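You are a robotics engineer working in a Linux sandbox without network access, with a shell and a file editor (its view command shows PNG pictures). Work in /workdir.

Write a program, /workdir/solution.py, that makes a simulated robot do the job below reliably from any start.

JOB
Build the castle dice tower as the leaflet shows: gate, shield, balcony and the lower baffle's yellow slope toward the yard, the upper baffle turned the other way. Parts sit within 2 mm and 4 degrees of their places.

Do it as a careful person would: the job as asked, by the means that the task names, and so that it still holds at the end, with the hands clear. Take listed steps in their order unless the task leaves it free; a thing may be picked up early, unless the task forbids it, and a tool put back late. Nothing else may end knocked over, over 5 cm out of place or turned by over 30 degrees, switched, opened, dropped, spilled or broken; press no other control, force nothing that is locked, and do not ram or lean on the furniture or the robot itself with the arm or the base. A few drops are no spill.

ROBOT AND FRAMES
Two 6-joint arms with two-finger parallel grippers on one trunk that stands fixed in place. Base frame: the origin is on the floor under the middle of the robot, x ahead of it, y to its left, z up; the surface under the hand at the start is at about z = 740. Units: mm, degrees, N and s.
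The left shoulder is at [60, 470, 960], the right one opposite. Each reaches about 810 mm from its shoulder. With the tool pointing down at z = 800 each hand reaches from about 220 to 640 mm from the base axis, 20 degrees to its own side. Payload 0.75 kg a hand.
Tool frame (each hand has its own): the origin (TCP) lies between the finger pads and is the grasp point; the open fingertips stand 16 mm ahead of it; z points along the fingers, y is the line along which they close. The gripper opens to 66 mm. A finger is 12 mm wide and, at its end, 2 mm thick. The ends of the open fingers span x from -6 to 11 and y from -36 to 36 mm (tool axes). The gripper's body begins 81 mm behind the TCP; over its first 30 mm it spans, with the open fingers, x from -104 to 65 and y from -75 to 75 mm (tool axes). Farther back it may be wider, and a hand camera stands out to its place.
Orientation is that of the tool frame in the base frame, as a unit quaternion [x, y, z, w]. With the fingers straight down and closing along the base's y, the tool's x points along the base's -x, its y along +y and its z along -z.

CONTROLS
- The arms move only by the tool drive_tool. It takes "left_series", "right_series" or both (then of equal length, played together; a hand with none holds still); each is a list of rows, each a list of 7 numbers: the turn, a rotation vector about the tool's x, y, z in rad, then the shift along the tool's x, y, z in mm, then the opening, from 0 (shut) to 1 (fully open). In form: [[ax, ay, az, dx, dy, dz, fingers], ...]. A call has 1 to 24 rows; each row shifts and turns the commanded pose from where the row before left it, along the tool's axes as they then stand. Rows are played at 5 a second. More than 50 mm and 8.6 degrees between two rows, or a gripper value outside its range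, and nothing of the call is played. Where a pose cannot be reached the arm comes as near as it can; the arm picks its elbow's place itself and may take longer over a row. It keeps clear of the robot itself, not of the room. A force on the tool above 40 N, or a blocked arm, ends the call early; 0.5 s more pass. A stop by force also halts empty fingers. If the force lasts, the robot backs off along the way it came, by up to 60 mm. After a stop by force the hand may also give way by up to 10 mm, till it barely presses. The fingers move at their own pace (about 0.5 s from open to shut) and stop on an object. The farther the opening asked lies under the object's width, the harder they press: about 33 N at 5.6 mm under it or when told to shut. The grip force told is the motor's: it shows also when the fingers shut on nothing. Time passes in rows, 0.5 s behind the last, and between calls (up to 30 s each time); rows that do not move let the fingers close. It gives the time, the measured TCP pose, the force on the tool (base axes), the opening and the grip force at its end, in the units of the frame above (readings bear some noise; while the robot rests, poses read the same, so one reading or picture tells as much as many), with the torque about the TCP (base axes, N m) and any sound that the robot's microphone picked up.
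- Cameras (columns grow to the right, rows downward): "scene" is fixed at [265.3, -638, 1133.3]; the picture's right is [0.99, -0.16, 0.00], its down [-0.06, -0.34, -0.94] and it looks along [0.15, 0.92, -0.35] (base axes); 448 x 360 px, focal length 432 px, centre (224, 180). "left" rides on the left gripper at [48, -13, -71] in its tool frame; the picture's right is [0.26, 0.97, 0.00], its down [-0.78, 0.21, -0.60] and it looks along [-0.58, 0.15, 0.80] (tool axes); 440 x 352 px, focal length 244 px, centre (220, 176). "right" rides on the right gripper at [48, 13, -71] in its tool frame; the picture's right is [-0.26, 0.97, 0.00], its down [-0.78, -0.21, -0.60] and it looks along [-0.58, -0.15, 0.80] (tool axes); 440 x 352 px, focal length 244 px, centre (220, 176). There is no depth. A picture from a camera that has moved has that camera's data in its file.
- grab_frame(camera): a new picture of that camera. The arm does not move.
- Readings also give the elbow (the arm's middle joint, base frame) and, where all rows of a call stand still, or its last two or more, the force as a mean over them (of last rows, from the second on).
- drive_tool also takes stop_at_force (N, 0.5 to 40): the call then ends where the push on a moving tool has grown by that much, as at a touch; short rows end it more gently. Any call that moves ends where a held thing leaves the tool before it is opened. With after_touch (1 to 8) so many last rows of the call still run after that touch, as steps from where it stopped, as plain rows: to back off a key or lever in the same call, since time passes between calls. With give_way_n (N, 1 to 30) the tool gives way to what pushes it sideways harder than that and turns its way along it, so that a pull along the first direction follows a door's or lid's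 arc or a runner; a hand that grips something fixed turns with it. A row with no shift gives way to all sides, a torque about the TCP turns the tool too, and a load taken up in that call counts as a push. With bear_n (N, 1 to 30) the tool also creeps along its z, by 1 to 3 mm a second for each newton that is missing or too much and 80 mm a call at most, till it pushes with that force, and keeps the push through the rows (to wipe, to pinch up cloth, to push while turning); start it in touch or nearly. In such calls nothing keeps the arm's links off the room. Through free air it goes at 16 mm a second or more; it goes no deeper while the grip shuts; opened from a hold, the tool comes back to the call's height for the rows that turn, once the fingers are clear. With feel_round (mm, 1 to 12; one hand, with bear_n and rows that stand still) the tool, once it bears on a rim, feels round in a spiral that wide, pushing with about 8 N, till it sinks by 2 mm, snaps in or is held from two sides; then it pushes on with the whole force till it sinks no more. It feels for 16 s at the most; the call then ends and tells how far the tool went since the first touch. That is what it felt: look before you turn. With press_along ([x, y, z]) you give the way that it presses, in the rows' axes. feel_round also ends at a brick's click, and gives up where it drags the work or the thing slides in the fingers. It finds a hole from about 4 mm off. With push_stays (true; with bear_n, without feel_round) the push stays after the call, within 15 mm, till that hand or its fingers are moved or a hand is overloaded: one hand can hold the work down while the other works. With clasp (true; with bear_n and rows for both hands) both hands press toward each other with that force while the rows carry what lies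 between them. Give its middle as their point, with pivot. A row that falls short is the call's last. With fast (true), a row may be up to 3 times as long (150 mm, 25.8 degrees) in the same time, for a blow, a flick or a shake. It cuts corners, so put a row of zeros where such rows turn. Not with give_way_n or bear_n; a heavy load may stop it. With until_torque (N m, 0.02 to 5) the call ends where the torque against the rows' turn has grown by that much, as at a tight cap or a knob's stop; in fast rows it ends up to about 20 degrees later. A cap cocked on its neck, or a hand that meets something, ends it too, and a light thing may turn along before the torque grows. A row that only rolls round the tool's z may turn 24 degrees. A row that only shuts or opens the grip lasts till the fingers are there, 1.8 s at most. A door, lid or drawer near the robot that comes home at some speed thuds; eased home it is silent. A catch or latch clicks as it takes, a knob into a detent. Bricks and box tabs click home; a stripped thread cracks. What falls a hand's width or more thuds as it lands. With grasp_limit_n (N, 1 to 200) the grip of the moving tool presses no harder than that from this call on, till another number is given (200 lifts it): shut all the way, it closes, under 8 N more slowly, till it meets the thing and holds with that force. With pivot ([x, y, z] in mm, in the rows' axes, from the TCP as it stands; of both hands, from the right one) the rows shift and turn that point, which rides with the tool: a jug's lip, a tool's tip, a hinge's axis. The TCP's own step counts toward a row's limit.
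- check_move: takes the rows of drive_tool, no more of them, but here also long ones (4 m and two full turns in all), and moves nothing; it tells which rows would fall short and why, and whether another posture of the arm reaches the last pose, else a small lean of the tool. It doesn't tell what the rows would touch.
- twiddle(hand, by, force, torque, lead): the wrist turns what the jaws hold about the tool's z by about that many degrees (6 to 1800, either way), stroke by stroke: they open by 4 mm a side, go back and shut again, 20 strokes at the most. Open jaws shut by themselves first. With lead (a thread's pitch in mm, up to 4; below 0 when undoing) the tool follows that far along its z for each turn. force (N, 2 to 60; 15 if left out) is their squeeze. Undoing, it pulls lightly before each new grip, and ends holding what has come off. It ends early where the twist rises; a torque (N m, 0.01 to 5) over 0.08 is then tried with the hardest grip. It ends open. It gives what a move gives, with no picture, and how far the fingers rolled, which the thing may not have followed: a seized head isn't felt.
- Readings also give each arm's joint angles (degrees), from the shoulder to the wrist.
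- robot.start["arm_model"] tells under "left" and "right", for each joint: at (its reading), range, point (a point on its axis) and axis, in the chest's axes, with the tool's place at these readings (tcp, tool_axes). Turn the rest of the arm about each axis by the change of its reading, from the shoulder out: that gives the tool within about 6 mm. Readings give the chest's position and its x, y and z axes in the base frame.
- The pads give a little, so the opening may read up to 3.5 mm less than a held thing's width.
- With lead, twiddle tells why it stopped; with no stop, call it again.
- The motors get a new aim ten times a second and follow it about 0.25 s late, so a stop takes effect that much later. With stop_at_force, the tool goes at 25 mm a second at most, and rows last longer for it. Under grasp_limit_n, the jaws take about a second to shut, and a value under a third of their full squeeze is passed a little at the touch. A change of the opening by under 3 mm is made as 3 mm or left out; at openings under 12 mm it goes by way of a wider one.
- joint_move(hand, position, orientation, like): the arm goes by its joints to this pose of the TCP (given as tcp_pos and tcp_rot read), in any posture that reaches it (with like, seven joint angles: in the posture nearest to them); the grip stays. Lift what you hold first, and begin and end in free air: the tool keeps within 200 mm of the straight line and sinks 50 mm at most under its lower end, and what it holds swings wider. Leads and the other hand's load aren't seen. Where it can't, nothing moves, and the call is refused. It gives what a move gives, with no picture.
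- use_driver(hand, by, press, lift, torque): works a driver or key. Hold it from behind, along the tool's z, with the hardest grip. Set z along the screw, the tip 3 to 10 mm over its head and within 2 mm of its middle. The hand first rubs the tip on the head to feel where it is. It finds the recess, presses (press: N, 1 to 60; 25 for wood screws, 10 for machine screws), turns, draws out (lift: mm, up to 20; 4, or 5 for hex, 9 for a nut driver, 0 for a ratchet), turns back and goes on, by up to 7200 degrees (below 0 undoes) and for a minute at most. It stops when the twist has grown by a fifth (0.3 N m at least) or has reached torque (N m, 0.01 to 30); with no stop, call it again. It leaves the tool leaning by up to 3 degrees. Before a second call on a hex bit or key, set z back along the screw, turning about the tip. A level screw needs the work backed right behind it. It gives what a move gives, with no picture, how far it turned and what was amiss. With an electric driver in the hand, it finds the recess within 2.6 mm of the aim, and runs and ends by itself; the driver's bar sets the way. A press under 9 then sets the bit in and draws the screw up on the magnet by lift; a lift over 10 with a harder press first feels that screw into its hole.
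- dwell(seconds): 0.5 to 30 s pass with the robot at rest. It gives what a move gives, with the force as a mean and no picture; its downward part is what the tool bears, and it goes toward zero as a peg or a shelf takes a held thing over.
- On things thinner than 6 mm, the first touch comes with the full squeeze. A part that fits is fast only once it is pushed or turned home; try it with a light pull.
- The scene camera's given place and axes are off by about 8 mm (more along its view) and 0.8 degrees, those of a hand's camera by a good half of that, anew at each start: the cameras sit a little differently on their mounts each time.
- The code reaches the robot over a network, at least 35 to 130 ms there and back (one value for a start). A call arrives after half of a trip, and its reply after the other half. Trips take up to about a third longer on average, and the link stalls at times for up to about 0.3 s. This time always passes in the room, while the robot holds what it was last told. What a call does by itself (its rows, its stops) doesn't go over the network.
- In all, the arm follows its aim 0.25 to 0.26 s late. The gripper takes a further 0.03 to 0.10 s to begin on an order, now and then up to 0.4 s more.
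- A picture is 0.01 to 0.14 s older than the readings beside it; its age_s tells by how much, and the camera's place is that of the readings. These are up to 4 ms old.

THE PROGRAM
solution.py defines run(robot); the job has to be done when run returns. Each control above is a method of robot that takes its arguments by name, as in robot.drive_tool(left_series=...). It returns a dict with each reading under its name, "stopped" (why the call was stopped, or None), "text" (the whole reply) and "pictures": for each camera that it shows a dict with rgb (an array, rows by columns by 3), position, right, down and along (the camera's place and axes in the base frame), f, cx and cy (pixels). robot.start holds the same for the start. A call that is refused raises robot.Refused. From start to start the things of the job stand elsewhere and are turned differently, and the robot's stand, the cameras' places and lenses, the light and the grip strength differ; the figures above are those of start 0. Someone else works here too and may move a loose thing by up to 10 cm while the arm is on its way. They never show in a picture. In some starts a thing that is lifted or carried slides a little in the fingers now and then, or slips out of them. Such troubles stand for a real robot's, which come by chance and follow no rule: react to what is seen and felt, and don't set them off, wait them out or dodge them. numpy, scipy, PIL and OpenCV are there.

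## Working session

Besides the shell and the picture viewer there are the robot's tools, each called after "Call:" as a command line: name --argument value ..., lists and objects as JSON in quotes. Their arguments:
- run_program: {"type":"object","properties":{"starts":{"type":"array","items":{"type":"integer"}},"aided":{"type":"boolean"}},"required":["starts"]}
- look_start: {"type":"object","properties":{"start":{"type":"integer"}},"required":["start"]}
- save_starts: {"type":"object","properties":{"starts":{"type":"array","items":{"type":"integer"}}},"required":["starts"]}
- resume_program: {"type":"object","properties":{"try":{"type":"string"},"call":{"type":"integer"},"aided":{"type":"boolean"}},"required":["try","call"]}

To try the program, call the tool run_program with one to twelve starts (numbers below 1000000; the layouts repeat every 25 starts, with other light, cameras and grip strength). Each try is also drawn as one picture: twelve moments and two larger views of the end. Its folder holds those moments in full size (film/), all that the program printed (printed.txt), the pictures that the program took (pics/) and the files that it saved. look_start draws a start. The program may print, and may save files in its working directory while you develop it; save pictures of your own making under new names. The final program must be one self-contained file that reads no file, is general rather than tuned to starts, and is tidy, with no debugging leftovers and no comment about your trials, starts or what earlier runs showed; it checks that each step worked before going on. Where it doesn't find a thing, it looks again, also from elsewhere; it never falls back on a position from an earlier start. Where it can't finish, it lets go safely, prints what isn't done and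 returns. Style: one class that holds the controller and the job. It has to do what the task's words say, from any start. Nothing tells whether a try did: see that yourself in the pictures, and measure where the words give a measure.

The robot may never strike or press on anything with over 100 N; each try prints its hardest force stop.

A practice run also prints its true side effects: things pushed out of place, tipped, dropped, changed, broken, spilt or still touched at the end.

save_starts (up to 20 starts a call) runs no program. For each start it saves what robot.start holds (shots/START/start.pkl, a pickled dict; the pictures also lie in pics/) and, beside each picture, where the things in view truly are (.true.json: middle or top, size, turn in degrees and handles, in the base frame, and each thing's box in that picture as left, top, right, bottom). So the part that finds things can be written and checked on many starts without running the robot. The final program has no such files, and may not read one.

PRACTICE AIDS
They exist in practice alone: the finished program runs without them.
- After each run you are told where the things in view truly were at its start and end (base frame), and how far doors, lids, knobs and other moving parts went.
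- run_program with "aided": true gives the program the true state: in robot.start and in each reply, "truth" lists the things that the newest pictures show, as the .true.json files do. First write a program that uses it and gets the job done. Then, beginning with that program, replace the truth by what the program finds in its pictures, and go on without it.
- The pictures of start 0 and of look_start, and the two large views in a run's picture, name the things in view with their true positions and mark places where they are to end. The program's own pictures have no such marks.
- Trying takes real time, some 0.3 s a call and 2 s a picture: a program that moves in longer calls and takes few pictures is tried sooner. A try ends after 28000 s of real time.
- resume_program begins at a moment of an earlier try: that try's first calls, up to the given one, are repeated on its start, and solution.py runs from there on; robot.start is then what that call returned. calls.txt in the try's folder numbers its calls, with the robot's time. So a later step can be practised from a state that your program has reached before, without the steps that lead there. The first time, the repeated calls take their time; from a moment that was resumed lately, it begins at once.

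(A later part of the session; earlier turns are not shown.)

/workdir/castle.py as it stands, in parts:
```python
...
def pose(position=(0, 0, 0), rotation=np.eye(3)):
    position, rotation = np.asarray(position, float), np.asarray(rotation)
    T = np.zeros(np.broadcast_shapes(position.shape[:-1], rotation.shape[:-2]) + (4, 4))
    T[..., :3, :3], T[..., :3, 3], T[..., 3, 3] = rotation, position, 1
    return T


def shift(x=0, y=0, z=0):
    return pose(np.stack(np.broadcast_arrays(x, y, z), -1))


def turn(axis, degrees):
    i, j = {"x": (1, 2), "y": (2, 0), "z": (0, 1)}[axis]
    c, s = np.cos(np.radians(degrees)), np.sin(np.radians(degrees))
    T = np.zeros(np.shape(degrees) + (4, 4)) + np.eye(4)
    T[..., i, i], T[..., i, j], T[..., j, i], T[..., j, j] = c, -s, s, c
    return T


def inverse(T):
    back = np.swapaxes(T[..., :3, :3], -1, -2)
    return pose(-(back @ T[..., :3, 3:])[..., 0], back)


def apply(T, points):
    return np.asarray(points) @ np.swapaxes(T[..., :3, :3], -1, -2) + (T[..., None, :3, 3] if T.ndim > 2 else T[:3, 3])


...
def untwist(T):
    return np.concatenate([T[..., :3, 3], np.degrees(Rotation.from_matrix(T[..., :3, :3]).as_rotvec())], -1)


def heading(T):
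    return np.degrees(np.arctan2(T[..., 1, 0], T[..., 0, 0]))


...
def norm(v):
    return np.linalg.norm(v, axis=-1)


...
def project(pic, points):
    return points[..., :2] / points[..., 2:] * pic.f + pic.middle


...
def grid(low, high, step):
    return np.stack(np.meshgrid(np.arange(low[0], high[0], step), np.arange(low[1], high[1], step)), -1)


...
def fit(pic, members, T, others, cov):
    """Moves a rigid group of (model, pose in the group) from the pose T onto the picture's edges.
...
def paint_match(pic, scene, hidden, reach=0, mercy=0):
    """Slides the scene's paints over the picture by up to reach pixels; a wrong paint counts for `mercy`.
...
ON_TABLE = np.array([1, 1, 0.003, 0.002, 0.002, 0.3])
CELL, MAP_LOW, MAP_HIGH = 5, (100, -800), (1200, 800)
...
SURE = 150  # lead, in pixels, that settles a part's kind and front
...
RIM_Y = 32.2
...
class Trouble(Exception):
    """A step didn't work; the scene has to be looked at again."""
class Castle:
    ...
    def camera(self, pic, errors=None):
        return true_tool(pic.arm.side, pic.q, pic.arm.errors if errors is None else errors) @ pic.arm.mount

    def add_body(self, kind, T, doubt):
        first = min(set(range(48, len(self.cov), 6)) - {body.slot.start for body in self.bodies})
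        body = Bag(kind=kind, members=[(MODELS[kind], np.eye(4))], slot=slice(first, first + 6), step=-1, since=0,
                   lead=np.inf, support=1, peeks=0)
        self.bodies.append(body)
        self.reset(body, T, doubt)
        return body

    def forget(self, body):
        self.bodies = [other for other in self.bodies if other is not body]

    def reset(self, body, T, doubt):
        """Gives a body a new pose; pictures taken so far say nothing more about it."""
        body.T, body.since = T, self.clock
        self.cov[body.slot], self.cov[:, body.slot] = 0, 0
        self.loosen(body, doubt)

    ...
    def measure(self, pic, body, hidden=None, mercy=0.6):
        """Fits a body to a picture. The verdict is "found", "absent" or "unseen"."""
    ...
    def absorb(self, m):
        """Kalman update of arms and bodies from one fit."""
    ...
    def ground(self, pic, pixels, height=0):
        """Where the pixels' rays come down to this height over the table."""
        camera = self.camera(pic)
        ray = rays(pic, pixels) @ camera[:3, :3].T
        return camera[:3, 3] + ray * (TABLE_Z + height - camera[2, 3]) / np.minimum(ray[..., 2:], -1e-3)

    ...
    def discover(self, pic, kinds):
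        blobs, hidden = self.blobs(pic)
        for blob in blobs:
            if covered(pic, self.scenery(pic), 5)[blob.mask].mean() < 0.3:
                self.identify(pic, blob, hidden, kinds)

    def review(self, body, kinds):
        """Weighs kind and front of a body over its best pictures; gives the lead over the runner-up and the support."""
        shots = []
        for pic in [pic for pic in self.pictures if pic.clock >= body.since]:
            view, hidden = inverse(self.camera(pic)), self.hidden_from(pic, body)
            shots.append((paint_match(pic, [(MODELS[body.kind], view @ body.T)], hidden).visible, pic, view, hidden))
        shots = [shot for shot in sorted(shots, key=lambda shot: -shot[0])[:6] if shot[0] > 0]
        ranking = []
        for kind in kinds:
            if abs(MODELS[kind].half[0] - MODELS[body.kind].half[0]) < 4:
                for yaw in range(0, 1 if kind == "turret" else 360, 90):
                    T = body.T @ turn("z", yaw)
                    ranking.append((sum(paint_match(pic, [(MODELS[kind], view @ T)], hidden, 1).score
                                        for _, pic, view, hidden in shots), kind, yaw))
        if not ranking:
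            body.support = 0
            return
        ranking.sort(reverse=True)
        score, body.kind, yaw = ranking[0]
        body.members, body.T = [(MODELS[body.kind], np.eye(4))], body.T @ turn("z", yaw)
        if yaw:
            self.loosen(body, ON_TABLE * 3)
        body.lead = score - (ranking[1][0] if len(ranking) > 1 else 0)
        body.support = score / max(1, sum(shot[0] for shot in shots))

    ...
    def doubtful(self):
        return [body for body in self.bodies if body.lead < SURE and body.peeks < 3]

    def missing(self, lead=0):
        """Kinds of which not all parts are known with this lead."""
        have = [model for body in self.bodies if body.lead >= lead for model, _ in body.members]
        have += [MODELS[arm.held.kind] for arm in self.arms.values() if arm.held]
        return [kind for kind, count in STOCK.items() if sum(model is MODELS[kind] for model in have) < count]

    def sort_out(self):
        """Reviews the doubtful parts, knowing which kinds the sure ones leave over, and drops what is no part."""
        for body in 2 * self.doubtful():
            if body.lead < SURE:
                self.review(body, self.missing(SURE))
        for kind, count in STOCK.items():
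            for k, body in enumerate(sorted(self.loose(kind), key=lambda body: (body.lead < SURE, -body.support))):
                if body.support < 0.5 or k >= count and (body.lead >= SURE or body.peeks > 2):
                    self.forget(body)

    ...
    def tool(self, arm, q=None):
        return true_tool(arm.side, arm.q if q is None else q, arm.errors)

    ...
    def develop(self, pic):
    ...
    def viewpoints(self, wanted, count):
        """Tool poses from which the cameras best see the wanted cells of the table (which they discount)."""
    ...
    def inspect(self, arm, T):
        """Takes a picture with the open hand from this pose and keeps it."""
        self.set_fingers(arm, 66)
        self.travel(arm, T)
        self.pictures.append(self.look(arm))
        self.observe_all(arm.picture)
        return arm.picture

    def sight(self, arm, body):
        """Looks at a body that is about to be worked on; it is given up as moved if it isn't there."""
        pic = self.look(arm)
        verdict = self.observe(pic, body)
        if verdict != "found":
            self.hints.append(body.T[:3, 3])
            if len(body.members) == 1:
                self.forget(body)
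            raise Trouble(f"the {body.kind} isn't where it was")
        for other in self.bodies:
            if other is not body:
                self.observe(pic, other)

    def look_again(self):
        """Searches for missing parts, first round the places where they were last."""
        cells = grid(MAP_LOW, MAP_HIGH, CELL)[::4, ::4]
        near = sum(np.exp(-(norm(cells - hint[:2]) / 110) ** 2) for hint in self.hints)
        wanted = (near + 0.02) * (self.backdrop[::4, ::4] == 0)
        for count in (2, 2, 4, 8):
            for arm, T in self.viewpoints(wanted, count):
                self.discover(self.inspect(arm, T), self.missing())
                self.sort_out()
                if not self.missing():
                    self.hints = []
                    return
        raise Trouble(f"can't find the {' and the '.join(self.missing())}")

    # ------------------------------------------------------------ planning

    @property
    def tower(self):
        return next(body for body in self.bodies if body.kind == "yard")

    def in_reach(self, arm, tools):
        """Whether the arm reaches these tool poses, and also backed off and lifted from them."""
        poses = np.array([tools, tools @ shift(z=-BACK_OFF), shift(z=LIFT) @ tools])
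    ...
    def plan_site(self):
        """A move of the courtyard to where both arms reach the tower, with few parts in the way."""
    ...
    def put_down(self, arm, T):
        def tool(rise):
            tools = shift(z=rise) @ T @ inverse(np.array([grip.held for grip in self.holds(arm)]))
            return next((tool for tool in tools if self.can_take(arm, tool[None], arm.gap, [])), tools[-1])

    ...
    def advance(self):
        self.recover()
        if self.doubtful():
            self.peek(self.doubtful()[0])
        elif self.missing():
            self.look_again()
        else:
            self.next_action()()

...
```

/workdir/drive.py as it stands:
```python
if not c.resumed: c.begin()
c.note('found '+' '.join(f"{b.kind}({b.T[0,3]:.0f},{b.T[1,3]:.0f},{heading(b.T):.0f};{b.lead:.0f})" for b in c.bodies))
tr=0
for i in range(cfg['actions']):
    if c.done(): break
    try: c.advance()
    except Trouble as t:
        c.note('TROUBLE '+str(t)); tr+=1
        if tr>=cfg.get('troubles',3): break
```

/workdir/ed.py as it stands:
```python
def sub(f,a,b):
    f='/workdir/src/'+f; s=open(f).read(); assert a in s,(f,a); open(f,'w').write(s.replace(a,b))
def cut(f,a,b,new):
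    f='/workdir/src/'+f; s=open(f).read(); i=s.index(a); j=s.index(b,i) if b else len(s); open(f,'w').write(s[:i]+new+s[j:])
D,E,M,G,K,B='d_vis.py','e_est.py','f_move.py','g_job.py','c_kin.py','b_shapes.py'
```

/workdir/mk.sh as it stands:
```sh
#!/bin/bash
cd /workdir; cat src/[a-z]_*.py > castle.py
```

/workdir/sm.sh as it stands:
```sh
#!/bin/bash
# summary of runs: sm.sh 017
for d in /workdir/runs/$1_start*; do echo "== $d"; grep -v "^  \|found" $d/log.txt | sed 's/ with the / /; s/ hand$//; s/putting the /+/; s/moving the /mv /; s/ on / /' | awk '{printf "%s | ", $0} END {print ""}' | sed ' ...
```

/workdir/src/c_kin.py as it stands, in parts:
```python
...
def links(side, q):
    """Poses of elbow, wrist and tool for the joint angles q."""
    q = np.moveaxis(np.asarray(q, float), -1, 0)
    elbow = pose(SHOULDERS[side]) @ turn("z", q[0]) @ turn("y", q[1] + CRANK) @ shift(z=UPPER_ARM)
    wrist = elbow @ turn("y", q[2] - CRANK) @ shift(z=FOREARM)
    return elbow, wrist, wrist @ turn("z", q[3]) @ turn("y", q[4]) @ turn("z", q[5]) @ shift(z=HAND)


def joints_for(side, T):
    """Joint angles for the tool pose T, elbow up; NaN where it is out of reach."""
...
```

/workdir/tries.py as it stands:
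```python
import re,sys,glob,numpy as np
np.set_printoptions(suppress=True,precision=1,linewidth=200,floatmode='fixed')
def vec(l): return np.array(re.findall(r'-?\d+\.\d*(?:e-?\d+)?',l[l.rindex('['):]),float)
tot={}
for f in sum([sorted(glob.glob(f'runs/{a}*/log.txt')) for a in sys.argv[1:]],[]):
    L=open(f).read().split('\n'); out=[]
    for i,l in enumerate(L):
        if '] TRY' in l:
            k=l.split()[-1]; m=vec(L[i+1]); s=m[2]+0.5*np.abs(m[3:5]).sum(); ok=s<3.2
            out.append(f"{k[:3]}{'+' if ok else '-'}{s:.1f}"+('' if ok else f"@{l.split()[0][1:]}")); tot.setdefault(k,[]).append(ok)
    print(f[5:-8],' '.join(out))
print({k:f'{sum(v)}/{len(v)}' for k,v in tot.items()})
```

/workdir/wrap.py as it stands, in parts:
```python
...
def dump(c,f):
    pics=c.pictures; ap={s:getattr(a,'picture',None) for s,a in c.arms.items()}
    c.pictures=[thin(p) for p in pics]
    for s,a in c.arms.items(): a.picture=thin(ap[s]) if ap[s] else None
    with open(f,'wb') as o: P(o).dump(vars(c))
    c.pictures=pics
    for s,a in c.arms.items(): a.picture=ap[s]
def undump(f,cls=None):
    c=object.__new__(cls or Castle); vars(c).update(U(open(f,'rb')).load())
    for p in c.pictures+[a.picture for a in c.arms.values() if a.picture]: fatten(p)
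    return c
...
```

```bash
cd /workdir && python - <<'E'
from ed import *
sub(E,'''if body.lead < SURE and body.peeks < 3]''','''if body.lead < SURE]''')
sub(E,'''(body.lead >= SURE or body.peeks > 2)''','''body.lead >= SURE''')
sub(E,'''        body.lead = score - (ranking[1][0] if len(ranking) > 1 else 0)
''','''        body.lead = score - (ranking[1][0] if len(ranking) > 1 else min(score, 0)) + body.peeks * SURE / 3
''')
sub(E,'''        for body in 2 * self.doubtful():
            if body.lead < SURE:
                self.review(body, self.missing(SURE))
''','''        for _ in range(2):
            for body in self.doubtful():
                self.review(body, self.missing(SURE))
''')
sub(E,'''support=1, peeks=0)''','''support=1, peeks=0, lost=False)''')
sub(G,'''            self.hints.append(body.T[:3, 3])
            if len(body.members) == 1:
                self.forget(body)
''','''            self.hints.append(body.T[:3, 3])
            body.lost = True
            if len(body.members) == 1:
                self.forget(body)
''')
cut(G,'    def look_again','    # ------------------------------------------------------------ planning','''    def find_tower(self, pic):
        """Tries the half-built tower at places round the one where it stood."""
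        tower, last, view = self.tower, self.tower.T, inverse(self.camera(pic))
        middle, guesses = apply(last, [0, RIM_Y, 0]), []
        for x, y, yaw in itertools.product(range(-90, 91, 30), range(-90, 91, 30), range(-30, 31, 15)):
            T = shift(x, y) @ last @ turn("z", yaw)
            match = paint_match(pic, [(m, view @ T @ place) for m, place in tower.members], pic.hand_mask, 20, 0.6)
            at = project(pic, apply(view, middle + [x, y, 0]))
            guesses.append((match.score / match.area, pose(np.subtract(*self.ground(pic, np.array([at + match.shift, at])))) @ T))
        for _, T in sorted(guesses, key=lambda guess: -guess[0])[:6]:
            self.reset(tower, T, ON_TABLE * [5, 5, 100, 100, 100, 20])
            m = self.measure(pic, tower)
            if m.verdict == "found" and m.fit.quality > 0.35:
                self.absorb(m)
                tower.lost = False
                return
        tower.T = last

    def all_there(self):
        return not self.missing() and not self.tower.lost

    def look_again(self):
        """Searches for missing parts, first round the places where they were last."""
        cells = grid(MAP_LOW, MAP_HIGH, CELL)[::4, ::4]
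        near = sum(np.exp(-(norm(cells - hint[:2]) / 110) ** 2) for hint in self.hints)
        wanted = (near + 0.02) * (self.backdrop[::4, ::4] == 0)
        for count in (2, 2, 4, 8):
            for arm, T in self.viewpoints(wanted, count):
                pic = self.inspect(arm, T)
                if any(body.lost for body in self.bodies):
                    self.find_tower(pic)
                self.discover(pic, self.missing())
                self.sort_out()
                if self.doubtful() or self.all_there():
                    self.hints = self.hints * bool(self.missing())
                    return
        raise Trouble(f"can't find the {' and the '.join(self.missing() or ['tower'])}")

''')
sub(G,'''        elif self.missing():
            self.look_again()''','''        elif not self.all_there():
            self.look_again()''')
E
./mk.sh; echo '{"actions":50,"troubles":8,"resume":"","repeat":0}' > cfg.json; nproc; cat solution.py
```

```text
2
import sys; sys.path.insert(0,'/workdir')
from wrap import run
```

Call:
run_program --starts '[1,2,3,6,7,8]' --aided true

```text
start 1: the program ran to its end; ended at 125 s after 66 calls; force stops 1, the hardest at 40 N; side effects: keep court is still touched; picture: runs/020_start1/film.png
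truly, at the start (base frame, mm): castle courtyard middle [556.0, 75.0, 754.0], turned 100.0 degrees; beige ramp middle [378.0, 162.0, 755.0], turned 161.0 degrees; gate storey middle [379.0, 315.0, 762.0], turned 161.0 degrees; baffle floor middle [403.0, -18.0, 750.0], turned -65.0 degrees; shield storey middle [294.0, 45.0, 756.0], turned 171.0 degrees; baffle floor middle [481.0, 272.0, 750.0], turned -175.0 degrees; balcony storey middle [474.0, -225.0, 756.0], turned 147.0 degrees; battlements middle [599.0, 240.0, 755.0], turned -39.0 degrees; red roofed turret middle [493.0, -29.0, 758.0], turned -90.0 degrees
truly, at the end (base frame, mm): castle courtyard middle [536.0, 92.0, 762.0], turned 101.0 degrees; beige ramp middle [378.0, 162.0, 755.0], turned 161.0 degrees; gate storey middle [379.0, 315.0, 762.0], turned 161.0 degrees; baffle floor middle [403.0, -18.0, 750.0], turned -65.0 degrees; shield storey middle [450.0, 457.0, 756.0], turned 30.0 degrees; baffle floor middle [481.0, 272.0, 750.0], turned -175.0 degrees; balcony storey middle [474.0, -225.0, 756.0], turned 147.0 degrees; battlements middle [599.0, 240.0, 755.0], turned -39.0 degrees; leaflet middle [818.0, 31.0, 873.0], turned -90.0 degrees
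calls 66 real 208 members []

start 2: the program ran to its end; ended at 666 s after 364 calls; force stops 0; side effects: none; picture: runs/020_start2/film.png
truly, at the start (base frame, mm): castle courtyard middle [480.0, 55.0, 754.0], turned 70.0 degrees; beige ramp middle [600.0, 255.0, 755.0], turned -43.0 degrees; gate storey middle [462.0, 241.0, 762.0], turned 37.0 degrees; baffle floor middle [631.0, 91.0, 750.0], turned 166.0 degrees; shield storey middle [299.0, -49.0, 756.0], turned 16.0 degrees; baffle floor middle [747.0, 347.0, 750.0], turned 10.0 degrees; balcony storey middle [473.0, -105.0, 756.0], turned 169.0 degrees; battlements middle [616.0, -72.0, 755.0], turned -151.0 degrees; red roofed turret middle [660.0, -210.0, 758.0], turned -23.0 degrees
truly, at the end (base frame, mm): castle courtyard middle [319.0, 18.0, 754.0], turned 120.0 degrees; beige ramp middle [292.0, 3.0, 771.0], turned 120.0 degrees; gate storey middle [291.0, 3.0, 778.0], turned 120.0 degrees; baffle floor middle [291.0, 3.0, 806.0], turned 120.0 degrees; shield storey middle [292.0, 2.0, 828.0], turned 120.0 degrees; baffle floor middle [291.0, 2.0, 850.0], turned -60.0 degrees; balcony storey middle [295.0, 4.0, 872.0], turned 120.0 degrees; battlements middle [291.0, 2.0, 899.0], turned 120.0 degrees; red roofed turret middle [258.0, 7.0, 924.0], turned -148.0 degrees
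calls 364 real 1030 members [9]

start 3: the program ran to its end; ended at 650 s after 362 calls; force stops 0; side effects: none; picture: runs/020_start3/film.png
truly, at the start (base frame, mm): castle courtyard middle [402.0, 89.0, 754.0], turned -60.0 degrees; beige ramp middle [571.0, 122.0, 755.0], turned -114.0 degrees; gate storey middle [468.0, 265.0, 762.0], turned -49.0 degrees; baffle floor middle [610.0, -13.0, 750.0], turned -88.0 degrees; shield storey middle [503.0, -38.0, 756.0], turned 106.0 degrees; baffle floor middle [506.0, 362.0, 750.0], turned -65.0 degrees; balcony storey middle [378.0, -154.0, 756.0], turned 113.0 degrees; battlements middle [631.0, -209.0, 755.0], turned 180.0 degrees; red roofed turret middle [487.0, -189.0, 758.0], turned -50.0 degrees
truly, at the end (base frame, mm): castle courtyard middle [312.0, -23.0, 754.0], turned 50.0 degrees; beige ramp middle [288.0, -3.0, 771.0], turned 49.0 degrees; gate storey middle [288.0, -2.0, 778.0], turned 50.0 degrees; baffle floor middle [288.0, -2.0, 806.0], turned 50.0 degrees; shield storey middle [288.0, -2.0, 828.0], turned 50.0 degrees; baffle floor middle [288.0, -2.0, 850.0], turned -130.0 degrees; balcony storey middle [292.0, -5.0, 872.0], turned 50.0 degrees; battlements middle [288.0, -2.0, 899.0], turned 50.0 degrees; red roofed turret middle [282.0, 31.0, 924.0], turned -116.0 degrees
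calls 362 real 1067 members [9]

start 6: the program ran to its end; ended at 628 s after 364 calls; force stops 0; side effects: none; picture: runs/020_start6/film.png
truly, at the start (base frame, mm): castle courtyard middle [494.0, -113.0, 754.0], turned 175.0 degrees; beige ramp middle [504.0, -258.0, 755.0], turned -62.0 degrees; gate storey middle [564.0, 226.0, 762.0], turned 51.0 degrees; baffle floor middle [339.0, 9.0, 750.0], turned 48.0 degrees; shield storey middle [306.0, -138.0, 756.0], turned -154.0 degrees; baffle floor middle [523.0, 77.0, 750.0], turned -37.0 degrees; balcony storey middle [439.0, -371.0, 756.0], turned 11.0 degrees; battlements middle [553.0, -354.0, 755.0], turned 11.0 degrees; red roofed turret middle [593.0, -72.0, 758.0], turned -77.0 degrees
truly, at the end (base frame, mm): castle courtyard middle [317.0, -14.0, 754.0], turned 60.0 degrees; beige ramp middle [289.0, 1.0, 771.0], turned 60.0 degrees; gate storey middle [289.0, 2.0, 778.0], turned 60.0 degrees; baffle floor middle [289.0, 2.0, 806.0], turned 60.0 degrees; shield storey middle [289.0, 2.0, 828.0], turned 60.0 degrees; baffle floor middle [288.0, 2.0, 850.0], turned -120.0 degrees; balcony storey middle [292.0, 0.0, 872.0], turned 60.0 degrees; battlements middle [289.0, 2.0, 899.0], turned 60.0 degrees; red roofed turret middle [277.0, 34.0, 924.0], turned 123.0 degrees
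calls 364 real 1024 members [9]

start 7: the program ran to its end; ended at 513 s after 267 calls; force stops 1, the hardest at 40 N; side effects: none; picture: runs/020_start7/film.png
truly, at the start (base frame, mm): castle courtyard middle [567.0, 51.0, 754.0], turned -75.0 degrees; beige ramp middle [347.0, -110.0, 755.0], turned -6.0 degrees; gate storey middle [519.0, 236.0, 762.0], turned 45.0 degrees; baffle floor middle [615.0, -88.0, 750.0], turned -103.0 degrees; shield storey middle [556.0, -260.0, 756.0], turned -82.0 degrees; baffle floor middle [571.0, 390.0, 750.0], turned 31.0 degrees; balcony storey middle [515.0, -147.0, 756.0], turned -109.0 degrees; battlements middle [421.0, 139.0, 755.0], turned 157.0 degrees; red roofed turret middle [434.0, 41.0, 758.0], turned -32.0 degrees
truly, at the end (base frame, mm): castle courtyard middle [484.0, 149.0, 768.0], turned -87.0 degrees; beige ramp middle [347.0, -110.0, 755.0], turned -6.0 degrees; gate storey middle [524.0, 248.0, 762.0], turned 55.0 degrees; baffle floor middle [615.0, -88.0, 750.0], turned -103.0 degrees; shield storey middle [556.0, -260.0, 756.0], turned -82.0 degrees; baffle floor middle [571.0, 390.0, 750.0], turned 31.0 degrees; balcony storey middle [515.0, -147.0, 756.0], turned -109.0 degrees; battlements middle [413.0, 146.0, 755.0], turned 161.0 degrees; red roofed turret middle [434.0, 41.0, 758.0], turned -32.0 degrees
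calls 267 real 680 members []

start 8: the program ran to its end; ended at 758 s after 432 calls; force stops 3, the hardest at 40 N; side effects: none; picture: runs/020_start8/film.png
truly, at the start (base frame, mm): castle courtyard middle [590.0, 18.0, 754.0], turned 70.0 degrees; beige ramp middle [449.0, 301.0, 755.0], turned -66.0 degrees; gate storey middle [615.0, 319.0, 762.0], turned -84.0 degrees; baffle floor middle [634.0, 235.0, 750.0], turned 105.0 degrees; shield storey middle [429.0, -74.0, 756.0], turned -20.0 degrees; baffle floor middle [403.0, 53.0, 750.0], turned 51.0 degrees; balcony storey middle [431.0, -220.0, 756.0], turned -121.0 degrees; battlements middle [578.0, -203.0, 755.0], turned 180.0 degrees; red roofed turret middle [644.0, -151.0, 758.0], turned -65.0 degrees
truly, at the end (base frame, mm): castle courtyard middle [316.0, -16.0, 754.0], turned 60.0 degrees; beige ramp middle [288.0, -1.0, 771.0], turned 60.0 degrees; gate storey middle [288.0, 0.0, 778.0], turned 60.0 degrees; baffle floor middle [287.0, 0.0, 850.0], turned -120.0 degrees; shield storey middle [288.0, 0.0, 828.0], turned 60.0 degrees; baffle floor middle [288.0, 0.0, 806.0], turned 60.0 degrees; balcony storey middle [291.0, -3.0, 872.0], turned 60.0 degrees; battlements middle [287.0, -1.0, 899.0], turned 60.0 degrees; red roofed turret middle [275.0, 31.0, 924.0], turned 10.0 degrees
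calls 432 real 1242 members [9]
```

```bash
cd /workdir && ./sm.sh 020; python tries.py 020
```

```text
== /workdir/runs/020_start1
32 mv shield left | 51 mv yard left | 65 TROUBLE the left arm was stopped: stopped in row 5 (left hand): the force the tool passed its limit at 40 N (the readings are from after the stop); the commanded pose is now the measured one | 66 TROUBLE no room to put the yard down | 66 TROUBLE no room to put the yard down | 66 TROUBLE no room to put the yard down | 66 TROUBLE no room to put the yard down | 66 TROUBLE no room to put the yard down | 66 TROUBLE no room to put the yard down | 66 TROUBLE no room to put the yard down | 66 end | 
== /workdir/runs/020_start2
32 mv shield right | 48 mv yard left | 70 mv crown right | 90 mv baffle left | 110 mv turret right | 132 mv baffle left | 153 +ramp left | 184 +gate left | 214 +baffle left | 237 +shield right | 263 +baffle left | 288 +balcony right | 315 +crown right | 341 +turret right | 364 end | 
== /workdir/runs/020_start3
32 mv yard left | 56 mv crown right | 81 +ramp left | 115 +gate left | 160 mv shield right | 180 mv baffle right | 202 +baffle left | 233 +shield right | 258 +baffle left | 285 +balcony right | 310 +crown right | 337 +turret right | 362 end | 
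== /workdir/runs/020_start6
32 mv baffle left | 55 mv yard right | 80 mv baffle left | 103 mv turret right | 124 +ramp right | 153 +gate left | 205 +baffle left | 232 +shield right | 261 +baffle left | 284 +balcony right | 314 +crown right | 336 +turret right | 364 end | 
== /workdir/runs/020_start7
32 mv yard left | 46 TROUBLE the left arm was stopped: stopped in row 2 (left hand): the force the tool passed its limit at 40 N (the readings are from after the stop); the commanded pose is now the measured one | 49 TROUBLE the yard slipped out of the left | 87 TROUBLE can't find the yard | 123 TROUBLE can't find the yard | 159 TROUBLE can't find the yard | 195 TROUBLE can't find the yard | 231 TROUBLE can't find the yard | 267 TROUBLE can't find the yard | 267 end | 
== /workdir/runs/020_start8
32 mv yard left | 46 TROUBLE the yard slipped out of the left | 51 mv yard left | 65 TROUBLE the left arm was stopped: stopped in row 4 (left hand): the force the tool passed its limit at 40 N (the readings are from after the stop); the commanded pose is now the measured one | 67 TROUBLE the left arm was stopped: stopped in row 4 (left hand): the force the tool passed its limit at 40 N (the readings are from after the stop); the commanded pose is now the measured one | 69 TROUBLE the left arm was stopped: stopped in row 4 (left hand): the force the tool passed its limit at 40 N (the readings are from after the stop); the commanded pose is now the measured one | 81 mv yard left | 101 mv baffle left | 121 mv turret right | 142 +ramp left | 169 +gate left | 201 +baffle left | 204 TROUBLE the baffle isn't where it was | 206 mv baffle left | 225 +baffle left | 256 +shield right | 286 +baffle left | 310 +balcony right | 336 +crown right | 390 +turret right | 432 end | 
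020_start1 
020_start2 ram+1.4 gat+1.1 baf+1.2 shi+0.9 baf+1.3 bal+0.2 cro+-0.2 tur+0.8
020_start3 ram-3.7@112 gat-26.6@144 gat+1.8 baf+0.7 shi+0.6 baf+0.8 bal+0.9 cro+0.9 tur+-0.0
020_start6 ram+1.2 gat-4.1@186 gat+0.6 baf+1.6 shi+0.6 baf+1.2 bal+0.7 cro+0.2 tur+-0.1
020_start7 
020_start8 ram+1.9 gat+1.4 baf+1.3 shi+1.0 baf+0.9 bal+1.6 cro-5.0@364 cro-5.3@376 cro+1.7 tur-5.8@419 tur+-1.2
{'ramp': '3/4', 'gate': '4/6', 'baffle': '8/8', 'shield': '4/4', 'balcony': '4/4', 'crown': '4/6', 'turret': '4/5'}
```

```bash
cd /workdir && for s in 1 7 8; do echo == $s; grep -A22 "moving the yard" runs/020_start$s/log.txt | cut -c1-150 | grep -v "no room" | head -48; done
```

```text
== 1
[51 102s 173r] moving the yard with the left hand
  [54 108s] look6
  [54 108s]      yard found 0.5 0.92 2713 [ 1.77  0.46  1.49 -0.13  0.41 -0.19]
  [55 110s]   settle 0 [-0.08  0.11 -0.07 -0.04 -0.03 -0.11] > [-0.08  0.11 -0.07 -0.04 -0.03 -0.11] 0.1
  [59 117s]   settle 3 [ 0.12  1.08  2.31 -0.05  0.13 -0.01] > [ 0.97  1.    3.04  0.05  0.25 -0.01] 1.62
  [60 117s] look7
  [60 117s]      yard found 0.49 0.95 1797 [-0.2   0.11  0.1  -0.13  0.35  0.12]
  [64 122s] look8 held 0.47 [ 0.31  0.13  0.41  0.15 -0.66 -0.22]
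[65 124s 203r] TROUBLE the left arm was stopped: stopped in row 5 (left hand): the force on the tool passed its limit at 40 N (the readings are from a
[66 125s 208r] end
== 7
[32 47s 105r] moving the yard with the left hand
  [36 77s] look1
  [36 77s]      yard found 0.53 0.93 2281 [-0.75 -1.49  1.69 -0.42 -0.16 -0.  ]
  [38 81s]   settle 1 [ 1.14  2.33  3.73 -0.5   0.32  0.07] > [ 0.32 -0.52  1.87  0.03 -0.07  0.  ] 0.69
  [39 83s]   settle 0 [-0.23 -0.31 -1.16  0.13  0.03 -0.08] > [-0.23 -0.31 -1.16  0.13  0.03 -0.08] 0.56
  [40 83s] look2
  [40 83s]      yard found 0.44 0.89 1916 [-0.36  0.01  0.95 -0.25 -0.25 -0.08]
  [44 88s] look3 held 0.45 [ 0.15  0.43 -0.57 -0.1  -1.49 -0.09]
[46 92s 152r] TROUBLE the left arm was stopped: stopped in row 2 (left hand): the force on the tool passed its limit at 40 N (the readings are from af
[49 97s 161r] TROUBLE the yard slipped out of the left hand
  [54 105s] look4
  [54 105s]      gate absent
  [54 105s]      crown absent
  [54 105s]      turret found 0.39 0.81 192 [ 0.03 -0.12 -0.09 -0.11 -0.56  0.69]
  [54 105s]      baffle found 0.43 0.93 952 [-0.17  0.55 -0.36 -0.04 -0.44  0.11]
  [56 108s] look5
  [56 108s]      crown absent
  [56 108s]      gate absent 0.14 0.42 1037 [-0.19  0.19 -0.68 -0.19  0.12  0.21]
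  [56 108s]      baffle found 0.42 0.85 627 [ 0.31  0.48 -0.65 -1.91  0.98 -0.44]
  [56 108s]      baffle found 0.41 0.91 409 [ 0.15 -0.04  0.17 -0.2  -1.1   0.05]
  [58 111s] look6
  [58 111s]      gate absent
  [58 111s]      crown absent
== 8
[32 44s 89r] moving the yard with the left hand
  [36 70s] look1
  [36 70s]      yard found 0.58 0.96 2273 [ 1.68  0.41  1.87  0.62  0.22 -0.  ]
  [38 74s]   settle 1 [ 3.52 -0.12  2.17  0.15  0.5  -0.1 ] > [-1.24 -0.29 -0.08  0.1  -0.22 -0.3 ] 0.69
  [40 77s]   settle 1 [-1.35 -0.97 -1.5  -0.   -0.02 -0.37] > [-1.1  -0.36 -1.29 -0.28  0.14 -0.18] 0.98
  [41 77s] look2
  [41 77s]      yard found 0.51 0.96 1713 [-0.24 -1.34 -0.49  0.05  0.11  0.33]
  [45 82s] look3 held 0.53 [ 0.24  0.24  0.7   0.26 -2.41 -1.42]
[46 85s 131r] TROUBLE the yard slipped out of the left hand
  [51 92s] look4
  [51 92s]      baffle found 0.48 0.9 1364 [ 0.21  0.24 -1.28 -0.73  0.14  0.04]
  [51 92s]      shield found 0.6 0.94 853 [-0.19 -0.02  0.21 -0.93 -0.16  0.14]
  [51 92s]      turret found 0.53 0.8 110 [ 0.14  0.2  -0.46 -0.23 -0.12 -0.03]
  [51 92s]      crown found 0.53 0.82 778 [-0.31  0.14 -0.48  0.11  0.12  0.03]
  [51 92s]      baffle found 0.53 0.93 578 [ 0.28  0.06 -0.1  -0.12  0.47 -0.34]
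[51 92s 140r] moving the yard with the left hand
  [55 102s] look5
  [55 102s]      yard found 0.55 0.94 3167 [ 3.15 -0.72  0.06  0.51 -0.79  0.61]
  [57 105s]   settle 1 [-3.79 -1.56  2.94  0.37 -0.6   0.05] > [-0.43 -0.09  1.35 -0.04 -0.27 -0.43] 0.54
  [59 109s]   settle 1 [-3.26 -0.14  2.04 -0.16 -0.46  0.2 ] > [-0.31  0.06  1.02 -0.12 -0.    0.35] 0.52
  [60 109s] look6
  [60 109s]      yard found 0.5 0.91 2550 [-0.55 -0.17  0.47  0.49  0.22  0.02]
  [64 114s] look7 held 0.49 [-0.56 -0.15  0.61  0.28  3.22 -1.1 ]
[65 117s 172r] TROUBLE the left arm was stopped: stopped in row 4 (left hand): the force on the tool passed its limit at 40 N (the readings are from a
[67 120s 178r] TROUBLE the left arm was stopped: stopped in row 4 (left hand): the force on the tool passed its limit at 40 N (the readings are from a
[69 122s 183r] TROUBLE the left arm was stopped: stopped in row 4 (left hand): the force on the tool passed its limit at 40 N (the readings are from a
  [74 134s] look8 held 0.5 [ 0.84  0.13  0.41  0.68 12.43  1.14]
  [77 140s]   settle 2 [ 0.55 -5.53 -5.93 -0.95 -0.07  0.21] > [ 0.3  -1.13 -2.35 -0.04 -0.34 -0.09] 1.16
  [81 146s] look9
  [81 146s]      yard found 0.56 0.94 2742 [ 0.51 -0.71 -1.33 -0.22 -0.31  0.35]
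[81 146s 223r] moving the yard with the left hand
  [83 148s] look10
  [83 148s]      yard found 0.57 0.95 2667 [-0.34  0.04 -0.34 -0.12 -0.03  0.05]
  [84 150s]   settle 0 [ 1.27 -0.24  1.51  0.1   0.36  0.03] > [ 1.27 -0.24  1.51  0.1   0.36  0.03] 0.84
  [85 153s]   settle 0 [ 0.9  -0.15  1.71  0.09  0.33  0.03] > [ 0.9  -0.15  1.71  0.09  0.33  0.03] 0.94
  [86 153s] look11
  [86 153s]      yard found 0.53 0.97 1954 [-0.29  0.45 -0.44 -0.23  0.09  0.09]
  [89 156s] look12 held 0.49 [-0.66 -0.01  0.19  0.52  0.07 -0.4 ]
  [94 169s] look13 held 0.48 [-0.07 -0.06  0.29  0.36  0.76 -0.02]
  [94 169s]      baffle absent
  [97 174s]   settle 2 [ 1.37  1.79 -2.95  0.4  -0.5  -0.18] > [-0.42 -1.51 -0.08 -0.02 -0.25 -0.28] 0.85
  [101 180s] look14
  [101 180s]      yard found 0.6 0.93 2923 [ 0.28  1.34  1.55  0.63 -0.02 -0.24]
  [101 180s]      baffle absent
[101 180s 272r] moving the baffle with the left hand
  [105 192s] look15
  [105 192s]      baffle found 0.49 0.93 2377 [ 0.71  0.02  0.28  0.04 -0.24  0.38]
  [107 195s]   settle 1 [-3.12 -1.12 -5.49  0.56 -0.26 -0.27] > [ 1.02 -0.25  2.09  0.26  0.29 -0.2 ] 0.87
```

View /workdir/runs/020_start1/film.png

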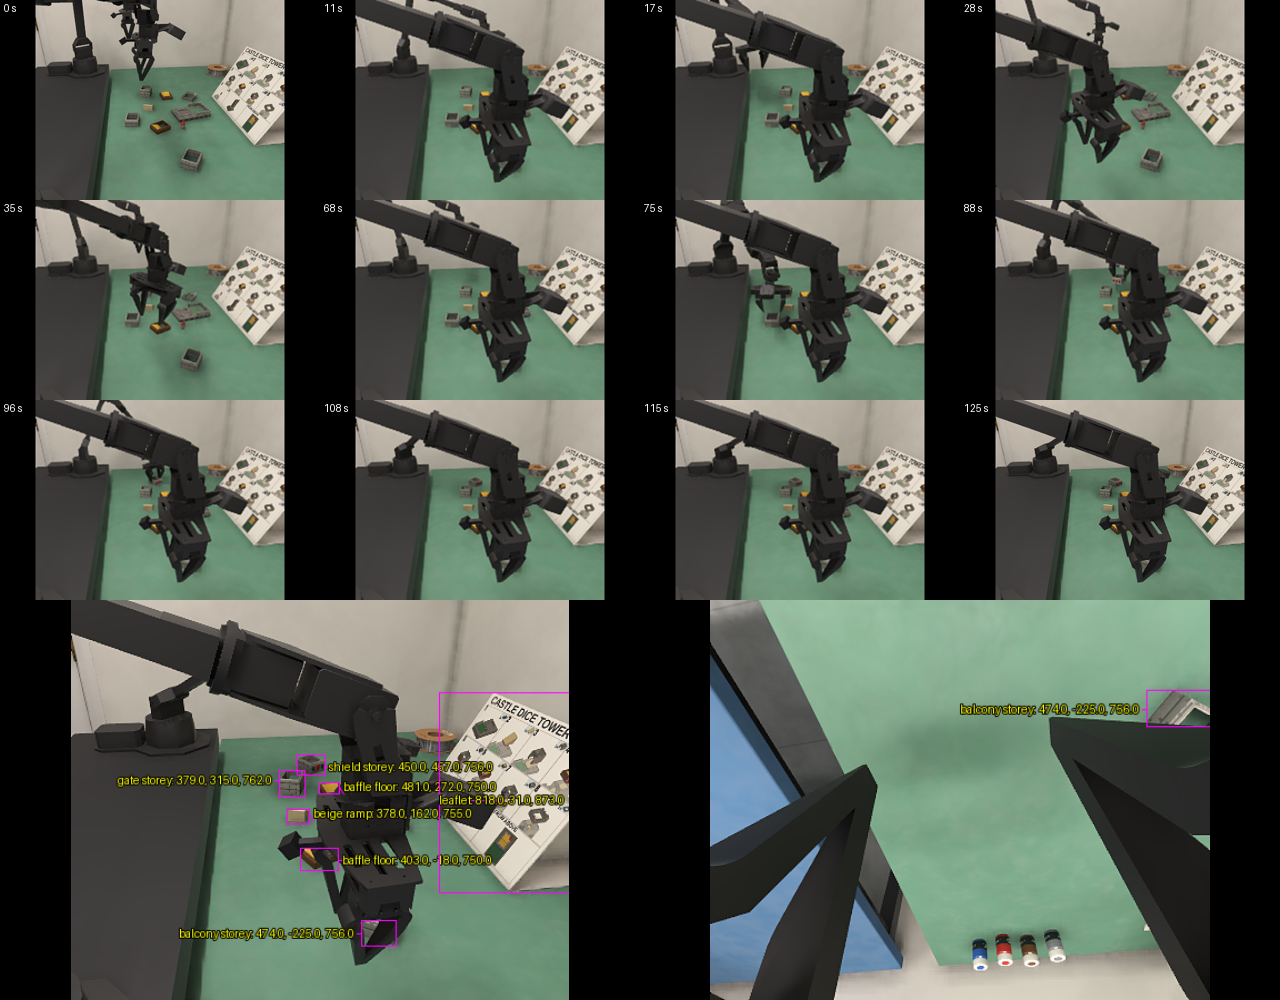

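```bash
cd /workdir && cat > t21.py <<'E'
from wrap import *
def show(tag,c,a):
    T=c.tool(a); h=T@a.held.T if a.held else None
    print(tag,'q',a.q,'tool',T[:3,3],'lean %.0f'%np.degrees(np.arccos(-T[2,2])),'sag',a.sag,'fr',a.friction)
    if a.held: print('     held at',h[:3,3],'lowest %.1f'%(apply(h,SKINS['yard'])[:,2].min()-740),'grip',untwist(a.held.grip.approach),'aim',None if a.aim is None else joints_for(a.side,a.aim))
for run,k,ck in(('020_start1',8,65),('020_start7',3,46),('020_start8',3,46),('020_start8',7,65)):
    c=undump(f'runs/{run}/look{k:03d}.pkl'); a=c.arms['left']; show(run+' before',c,a)
    c=undump(f'runs/{run}/ck{ck:04d}.pkl'); a=c.arms['left']; show('   after',c,a)
E
python t21.py; sed -n 60,66p runs/020_start1/calls.txt
```

```text
020_start1 before q [-36.44  62.25  41.24   8.74  71.36 -50.97] tool [563.22 130.87 780.47] lean 13 sag [-0.06  1.82  0.27  0.05  0.05 -0.11] fr [0.15 1.22 0.39 0.13 0.13 0.18]
     held at [546.61  85.29 744.82] lowest -0.4 grip [ 43.7  -22.76  37.78 119.27 119.27 -15.7 ] aim [-36.34  59.29  41.09   8.63  71.17 -50.8 ]
   after q [-36.4   62.32  38.53   8.4   77.44 -50.08] tool [556.24 136.75 792.63] lean 11 sag [-0.06  1.82  0.27  0.05  0.05 -0.11] fr [0.15 1.22 0.39 0.13 0.13 0.18]
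     held at [538.49  92.43 755.56] lowest 6.1 grip [ 43.7  -22.76  37.78 119.27 119.27 -15.7 ] aim None
020_start7 before q [-42.01  59.35  46.71   9.37  68.88 -60.7 ] tool [523.63  99.35 783.28] lean 13 sag [-0.03  1.29  0.45 -0.11  0.05  0.01] fr [0.08 1.13 0.39 0.13 0.24 0.11]
     held at [557.96  65.56 741.84] lowest -3.3 grip [ -43.7   -25.24   37.78 -119.27  119.27   15.7 ] aim [-42.02  56.86  46.25   9.61  68.96 -60.96]
   after q [-42.06  58.55  46.42   8.53  74.12 -58.05] tool [511.48 107.62 791.65] lean 12 sag [-0.03  1.44  0.56 -0.09  0.07 -0.02] fr [0.08 1.25 0.48 0.14 0.23 0.13]
     held at [543.05  75.83 747.63] lowest -2.3 grip [ -43.7   -25.24   37.78 -119.27  119.27   15.7 ] aim None
020_start8 before q [-38.73  65.95  37.93  11.81  50.91 -24.83] tool [604.02  63.96 780.4 ] lean 30 sag [-0.02  1.32  0.17 -0.18  0.03 -0.07] fr [0.17 1.11 0.46 0.08 0.14 0.24]
     held at [584.36  25.1  739.79] lowest -4.7 grip [ 43.7   -3.8   38.32 108.54 108.54 -32.15] aim [-38.79  63.35  37.92  12.14  50.95 -24.55]
   after q [-43.75  55.8   51.58   2.87  48.54  -6.61] tool [531.49  18.52 808.88] lean 27 sag [-0.02  1.32  0.17 -0.18  0.03 -0.07] fr [0.17 1.11 0.46 0.08 0.14 0.24]
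     held at [500.17 -12.19 768.15] lowest 23.0 grip [ 43.7   -3.8   38.32 108.54 108.54 -32.15] aim None
020_start8 before q [-39.34  64.27  42.72  13.91  47.62 152.19] tool [599.07  64.3  775.03] lean 30 sag [-0.01  1.57  0.14 -0.17  0.13 -0.02] fr [0.12 1.3  0.57 0.08 0.13 0.18]
     held at [570.96  28.24 741.45] lowest -3.4 grip [  43.7   -12.77   35.05  108.54 -108.54   32.15] aim [-39.37  61.59  42.65  14.42  47.42 152.34]
   after q [-39.34  64.36  41.32  13.04  52.51 152.95] tool [592.34  70.83 775.66] lean 27 sag [-0.01  1.57  0.14 -0.17  0.13 -0.02] fr [0.12 1.3  0.57 0.08 0.13 0.18]
     held at [565.31  34.65 740.67] lowest -5.1 grip [  43.7   -12.77   35.05  108.54 -108.54   32.15] aim None
60 116.9 s grab_frame
61 118.6 s drive_tool
62 120.4 s drive_tool
63 122.0 s drive_tool
64 122.1 s grab_frame
65 124.4 s drive_tool
66 125.2 s joint_move
```

```bash
cd /workdir && cat > t22.py <<'E'
from wrap import *
class X(Castle):
    def play(s,arm,aims):
        print('aim0',joints_for(arm.side,arm.aim),'q',arm.q)
        for T in aims[:8]: print('   ',joints_for(arm.side,T),T[:3,3])
        raise Trouble('x')
for run,k,ck in(('020_start1',8,51),('020_start7',3,32),('020_start8',3,32),('020_start8',7,51)):
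    c0=undump(f'runs/{run}/ck{ck:04d}.pkl'); mv=c0.plan_site()
    c=undump(f'runs/{run}/look{k:03d}.pkl',X); c.backdrop,c.room,c.headroom=c0.backdrop,c0.room,c0.headroom; c.develop(c.raw); a=c.arms['left']; c.clock=0
    print(run,mv[2][:3,3],heading(mv[2]))
    try: c.put_down(a,mv[2])
    except Trouble: pass
E
python t22.py
```

```text
020_start1 [295.59 -31.71 740.  ] 10.0
aim0 [-36.34  59.29  41.09   8.63  71.17 -50.8 ] q [-36.44  62.25  41.24   8.74  71.36 -50.97]
    [-36.38  57.46  39.23   8.43  74.51 -50.2 ] [570.97 128.62 840.55]
    [-36.38  55.69  37.88   8.3   77.6  -49.71] [569.27 129.8  865.53]
    [-36.38  55.69  37.88   8.3   77.6  -49.71] [569.27 129.8  865.53]
    [-36.38  55.69  37.88   8.3   77.6  -49.71] [569.27 129.8  865.53]
    [-36.38  56.91  38.26   8.43  77.47 -49.89] [566.93 132.04 850.49]
020_start7 [284.41  31.71 740.  ] -170.0
aim0 [-42.02  56.86  46.25   9.61  68.96 -60.96] q [-42.01  59.35  46.71   9.37  68.88 -60.7 ]
    [-41.98  55.06  44.67   9.19  72.1  -60.08] [529.87  88.13 836.59]
    [-41.98  53.19  43.47   9.03  75.13 -59.56] [528.45  89.33 861.61]
    [-41.98  53.19  43.47   9.03  75.13 -59.56] [528.45  89.33 861.61]
    [-41.98  53.19  43.47   9.03  75.13 -59.56] [528.45  89.33 861.61]
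    [-41.98  54.32  43.86   9.16  74.9  -59.67] [526.61  91.52 847.76]
020_start8 [295.59 -31.71 740.  ] 10.0
aim0 [-38.79  63.35  37.92  12.14  50.95 -24.55] q [-38.73  65.95  37.93  11.81  50.91 -24.83]
    [-40.58  59.85  42.68   8.91  49.94 -18.51] [588.11  48.86 818.4 ]
    [-42.28  56.18  47.16   5.9   49.14 -12.5 ] [563.92  32.76 831.63]
    [-43.99  52.51  51.63   2.9   48.33  -6.49] [538.53  18.62 844.82]
    [-45.69  48.84  56.1   -0.1   47.53  -0.49] [512.12   6.5  857.88]
    [-47.39  45.16  60.57  -3.1   46.72   5.52] [484.86  -3.54 870.71]
    [-49.1   41.49  65.05  -6.1   45.92  11.53] [456.94 -11.49 883.25]
    [-50.8   37.82  69.52  -9.1   45.11  17.53] [428.54 -17.31 895.38]
    [-52.5   34.15  73.99 -12.11  44.31  23.54] [399.85 -21.03 907.04]
020_start8 [295.59 -31.71 740.  ] 10.0
aim0 [-39.37  61.59  42.65  14.42  47.42 152.34] q [-39.34  64.27  42.72  13.91  47.62 152.19]
    [-39.33  59.15  41.61  13.49  50.21 153.19] [609.26  66.28 835.85]
    [-39.33  56.9   41.2   12.97  52.79 153.99] [607.69  67.46 860.82]
    [-39.33  56.9   41.2   12.97  52.79 153.99] [607.69  67.46 860.82]
    [-39.33  56.9   41.2   12.97  52.79 153.99] [607.69  67.46 860.82]
    [-39.33  58.2   41.76  13.05  52.67 153.82] [604.52  70.26 841.9 ]
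```

```bash
cd /workdir && python - <<'E'
from wrap import *
c0=undump('runs/020_start8/ck0051.pkl'); c=undump('runs/020_start8/look007.pkl',Dev); c.backdrop,c.room,c.headroom=c0.backdrop,c0.room,c0.headroom; c.develop(c.raw); c.raw=None
os.makedirs('tmp/e',exist_ok=True); dump(c,'tmp/e/ck0064.pkl')
E
cat > drive.py <<'E'
a=c.arms['left']
def rep(tag):
    r=c.robot.last; print(tag,'q',a.q,'aim',joints_for('left',a.aim) if a.aim is not None else None,'F',r['left_wrist_force'],'T',r['left_torque'],'gap',a.gap)
q0=joints_for('left',a.aim); q1=np.array([-39.33,56.9,41.2,12.97,52.79,153.99])
c.play(a,[a.aim]*2); rep('rest')
try:
    for s in np.linspace(0,1.5,10)[1:]:
        c.play(a,links('left',(q0+(q1-q0)*s)[None])[2]); rep('%.2f'%s)
except Trouble as t: print(t); rep('stop')
E
echo '{"actions":50,"troubles":8,"resume":"/workdir/tmp/e/ck0064.pkl","repeat":0}' > cfg.json
```

```text
(no output)
```

Call:
resume_program --try "020_start8" --call 64 --aided true

```text
start 8: the program ran to its end; ended at 119 s after 5 calls; force stops 1, the hardest at 40 N; side effects: keep court is still touched; picture: runs/021_start8/film.png
truly, at the start (base frame, mm): castle courtyard middle [590.0, 18.0, 754.0], turned 70.0 degrees; beige ramp middle [449.0, 301.0, 755.0], turned -66.0 degrees; gate storey middle [615.0, 319.0, 762.0], turned -84.0 degrees; baffle floor middle [634.0, 235.0, 750.0], turned 105.0 degrees; shield storey middle [429.0, -74.0, 756.0], turned -20.0 degrees; baffle floor middle [403.0, 53.0, 750.0], turned 51.0 degrees; balcony storey middle [431.0, -220.0, 756.0], turned -121.0 degrees; battlements middle [578.0, -203.0, 755.0], turned 180.0 degrees; red roofed turret middle [644.0, -151.0, 758.0], turned -65.0 degrees
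truly, at the end (base frame, mm): castle courtyard middle [566.0, 32.0, 758.0], turned 72.0 degrees; beige ramp middle [449.0, 301.0, 755.0], turned -66.0 degrees; baffle floor middle [634.0, 235.0, 750.0], turned 105.0 degrees; shield storey middle [429.0, -74.0, 756.0], turned -20.0 degrees; baffle floor middle [403.0, 53.0, 750.0], turned 51.0 degrees; balcony storey middle [431.0, -220.0, 756.0], turned -121.0 degrees; battlements middle [578.0, -203.0, 755.0], turned 180.0 degrees; red roofed turret middle [644.0, -151.0, 758.0], turned -65.0 degrees; leaflet middle [859.0, -1.0, 873.0], turned -89.0 degrees
rest q [-39.33  64.24  42.77  13.9   47.61 152.2 ] aim [-39.37  61.59  42.65  14.42  47.42 152.34] F [-2.3, 1.9, -5.2] T [-0.1, -0.15, 0.06] gap 4.8
0.17 q [-39.35  64.34  42.29  13.82  48.55 152.35] aim [-39.36  60.8   42.41  14.18  48.32 152.62] F [-2.2, 2.4, -8.0] T [-0.26, -0.48, 0.0] gap 4.8
0.33 q [-39.39  64.32  41.85  13.67  49.7  152.92] aim [-39.36  60.02  42.16  13.93  49.21 152.89] F [1.1, -0.3, -11.5] T [-0.21, -0.47, -0.01] gap 4.8
0.50 q [-39.37  64.1   41.73  13.45  50.67 153.41] aim [-39.35  59.24  41.92  13.69  50.11 153.17] F [1.9, -2.4, -12.6] T [-0.11, -0.44, -0.04] gap 4.8
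the left arm was stopped: stopped in row 1 (left hand): the force on the tool passed its limit at 40 N (the readings are from after the stop); the commanded pose is now the measured one
stop q [-39.34  64.18  41.22  13.28  51.95 153.67] aim None F [-18.8, 16.8, 0.1] T [-0.18, -0.48, -0.09] gap 4.8
calls 69 real 11 members []
```

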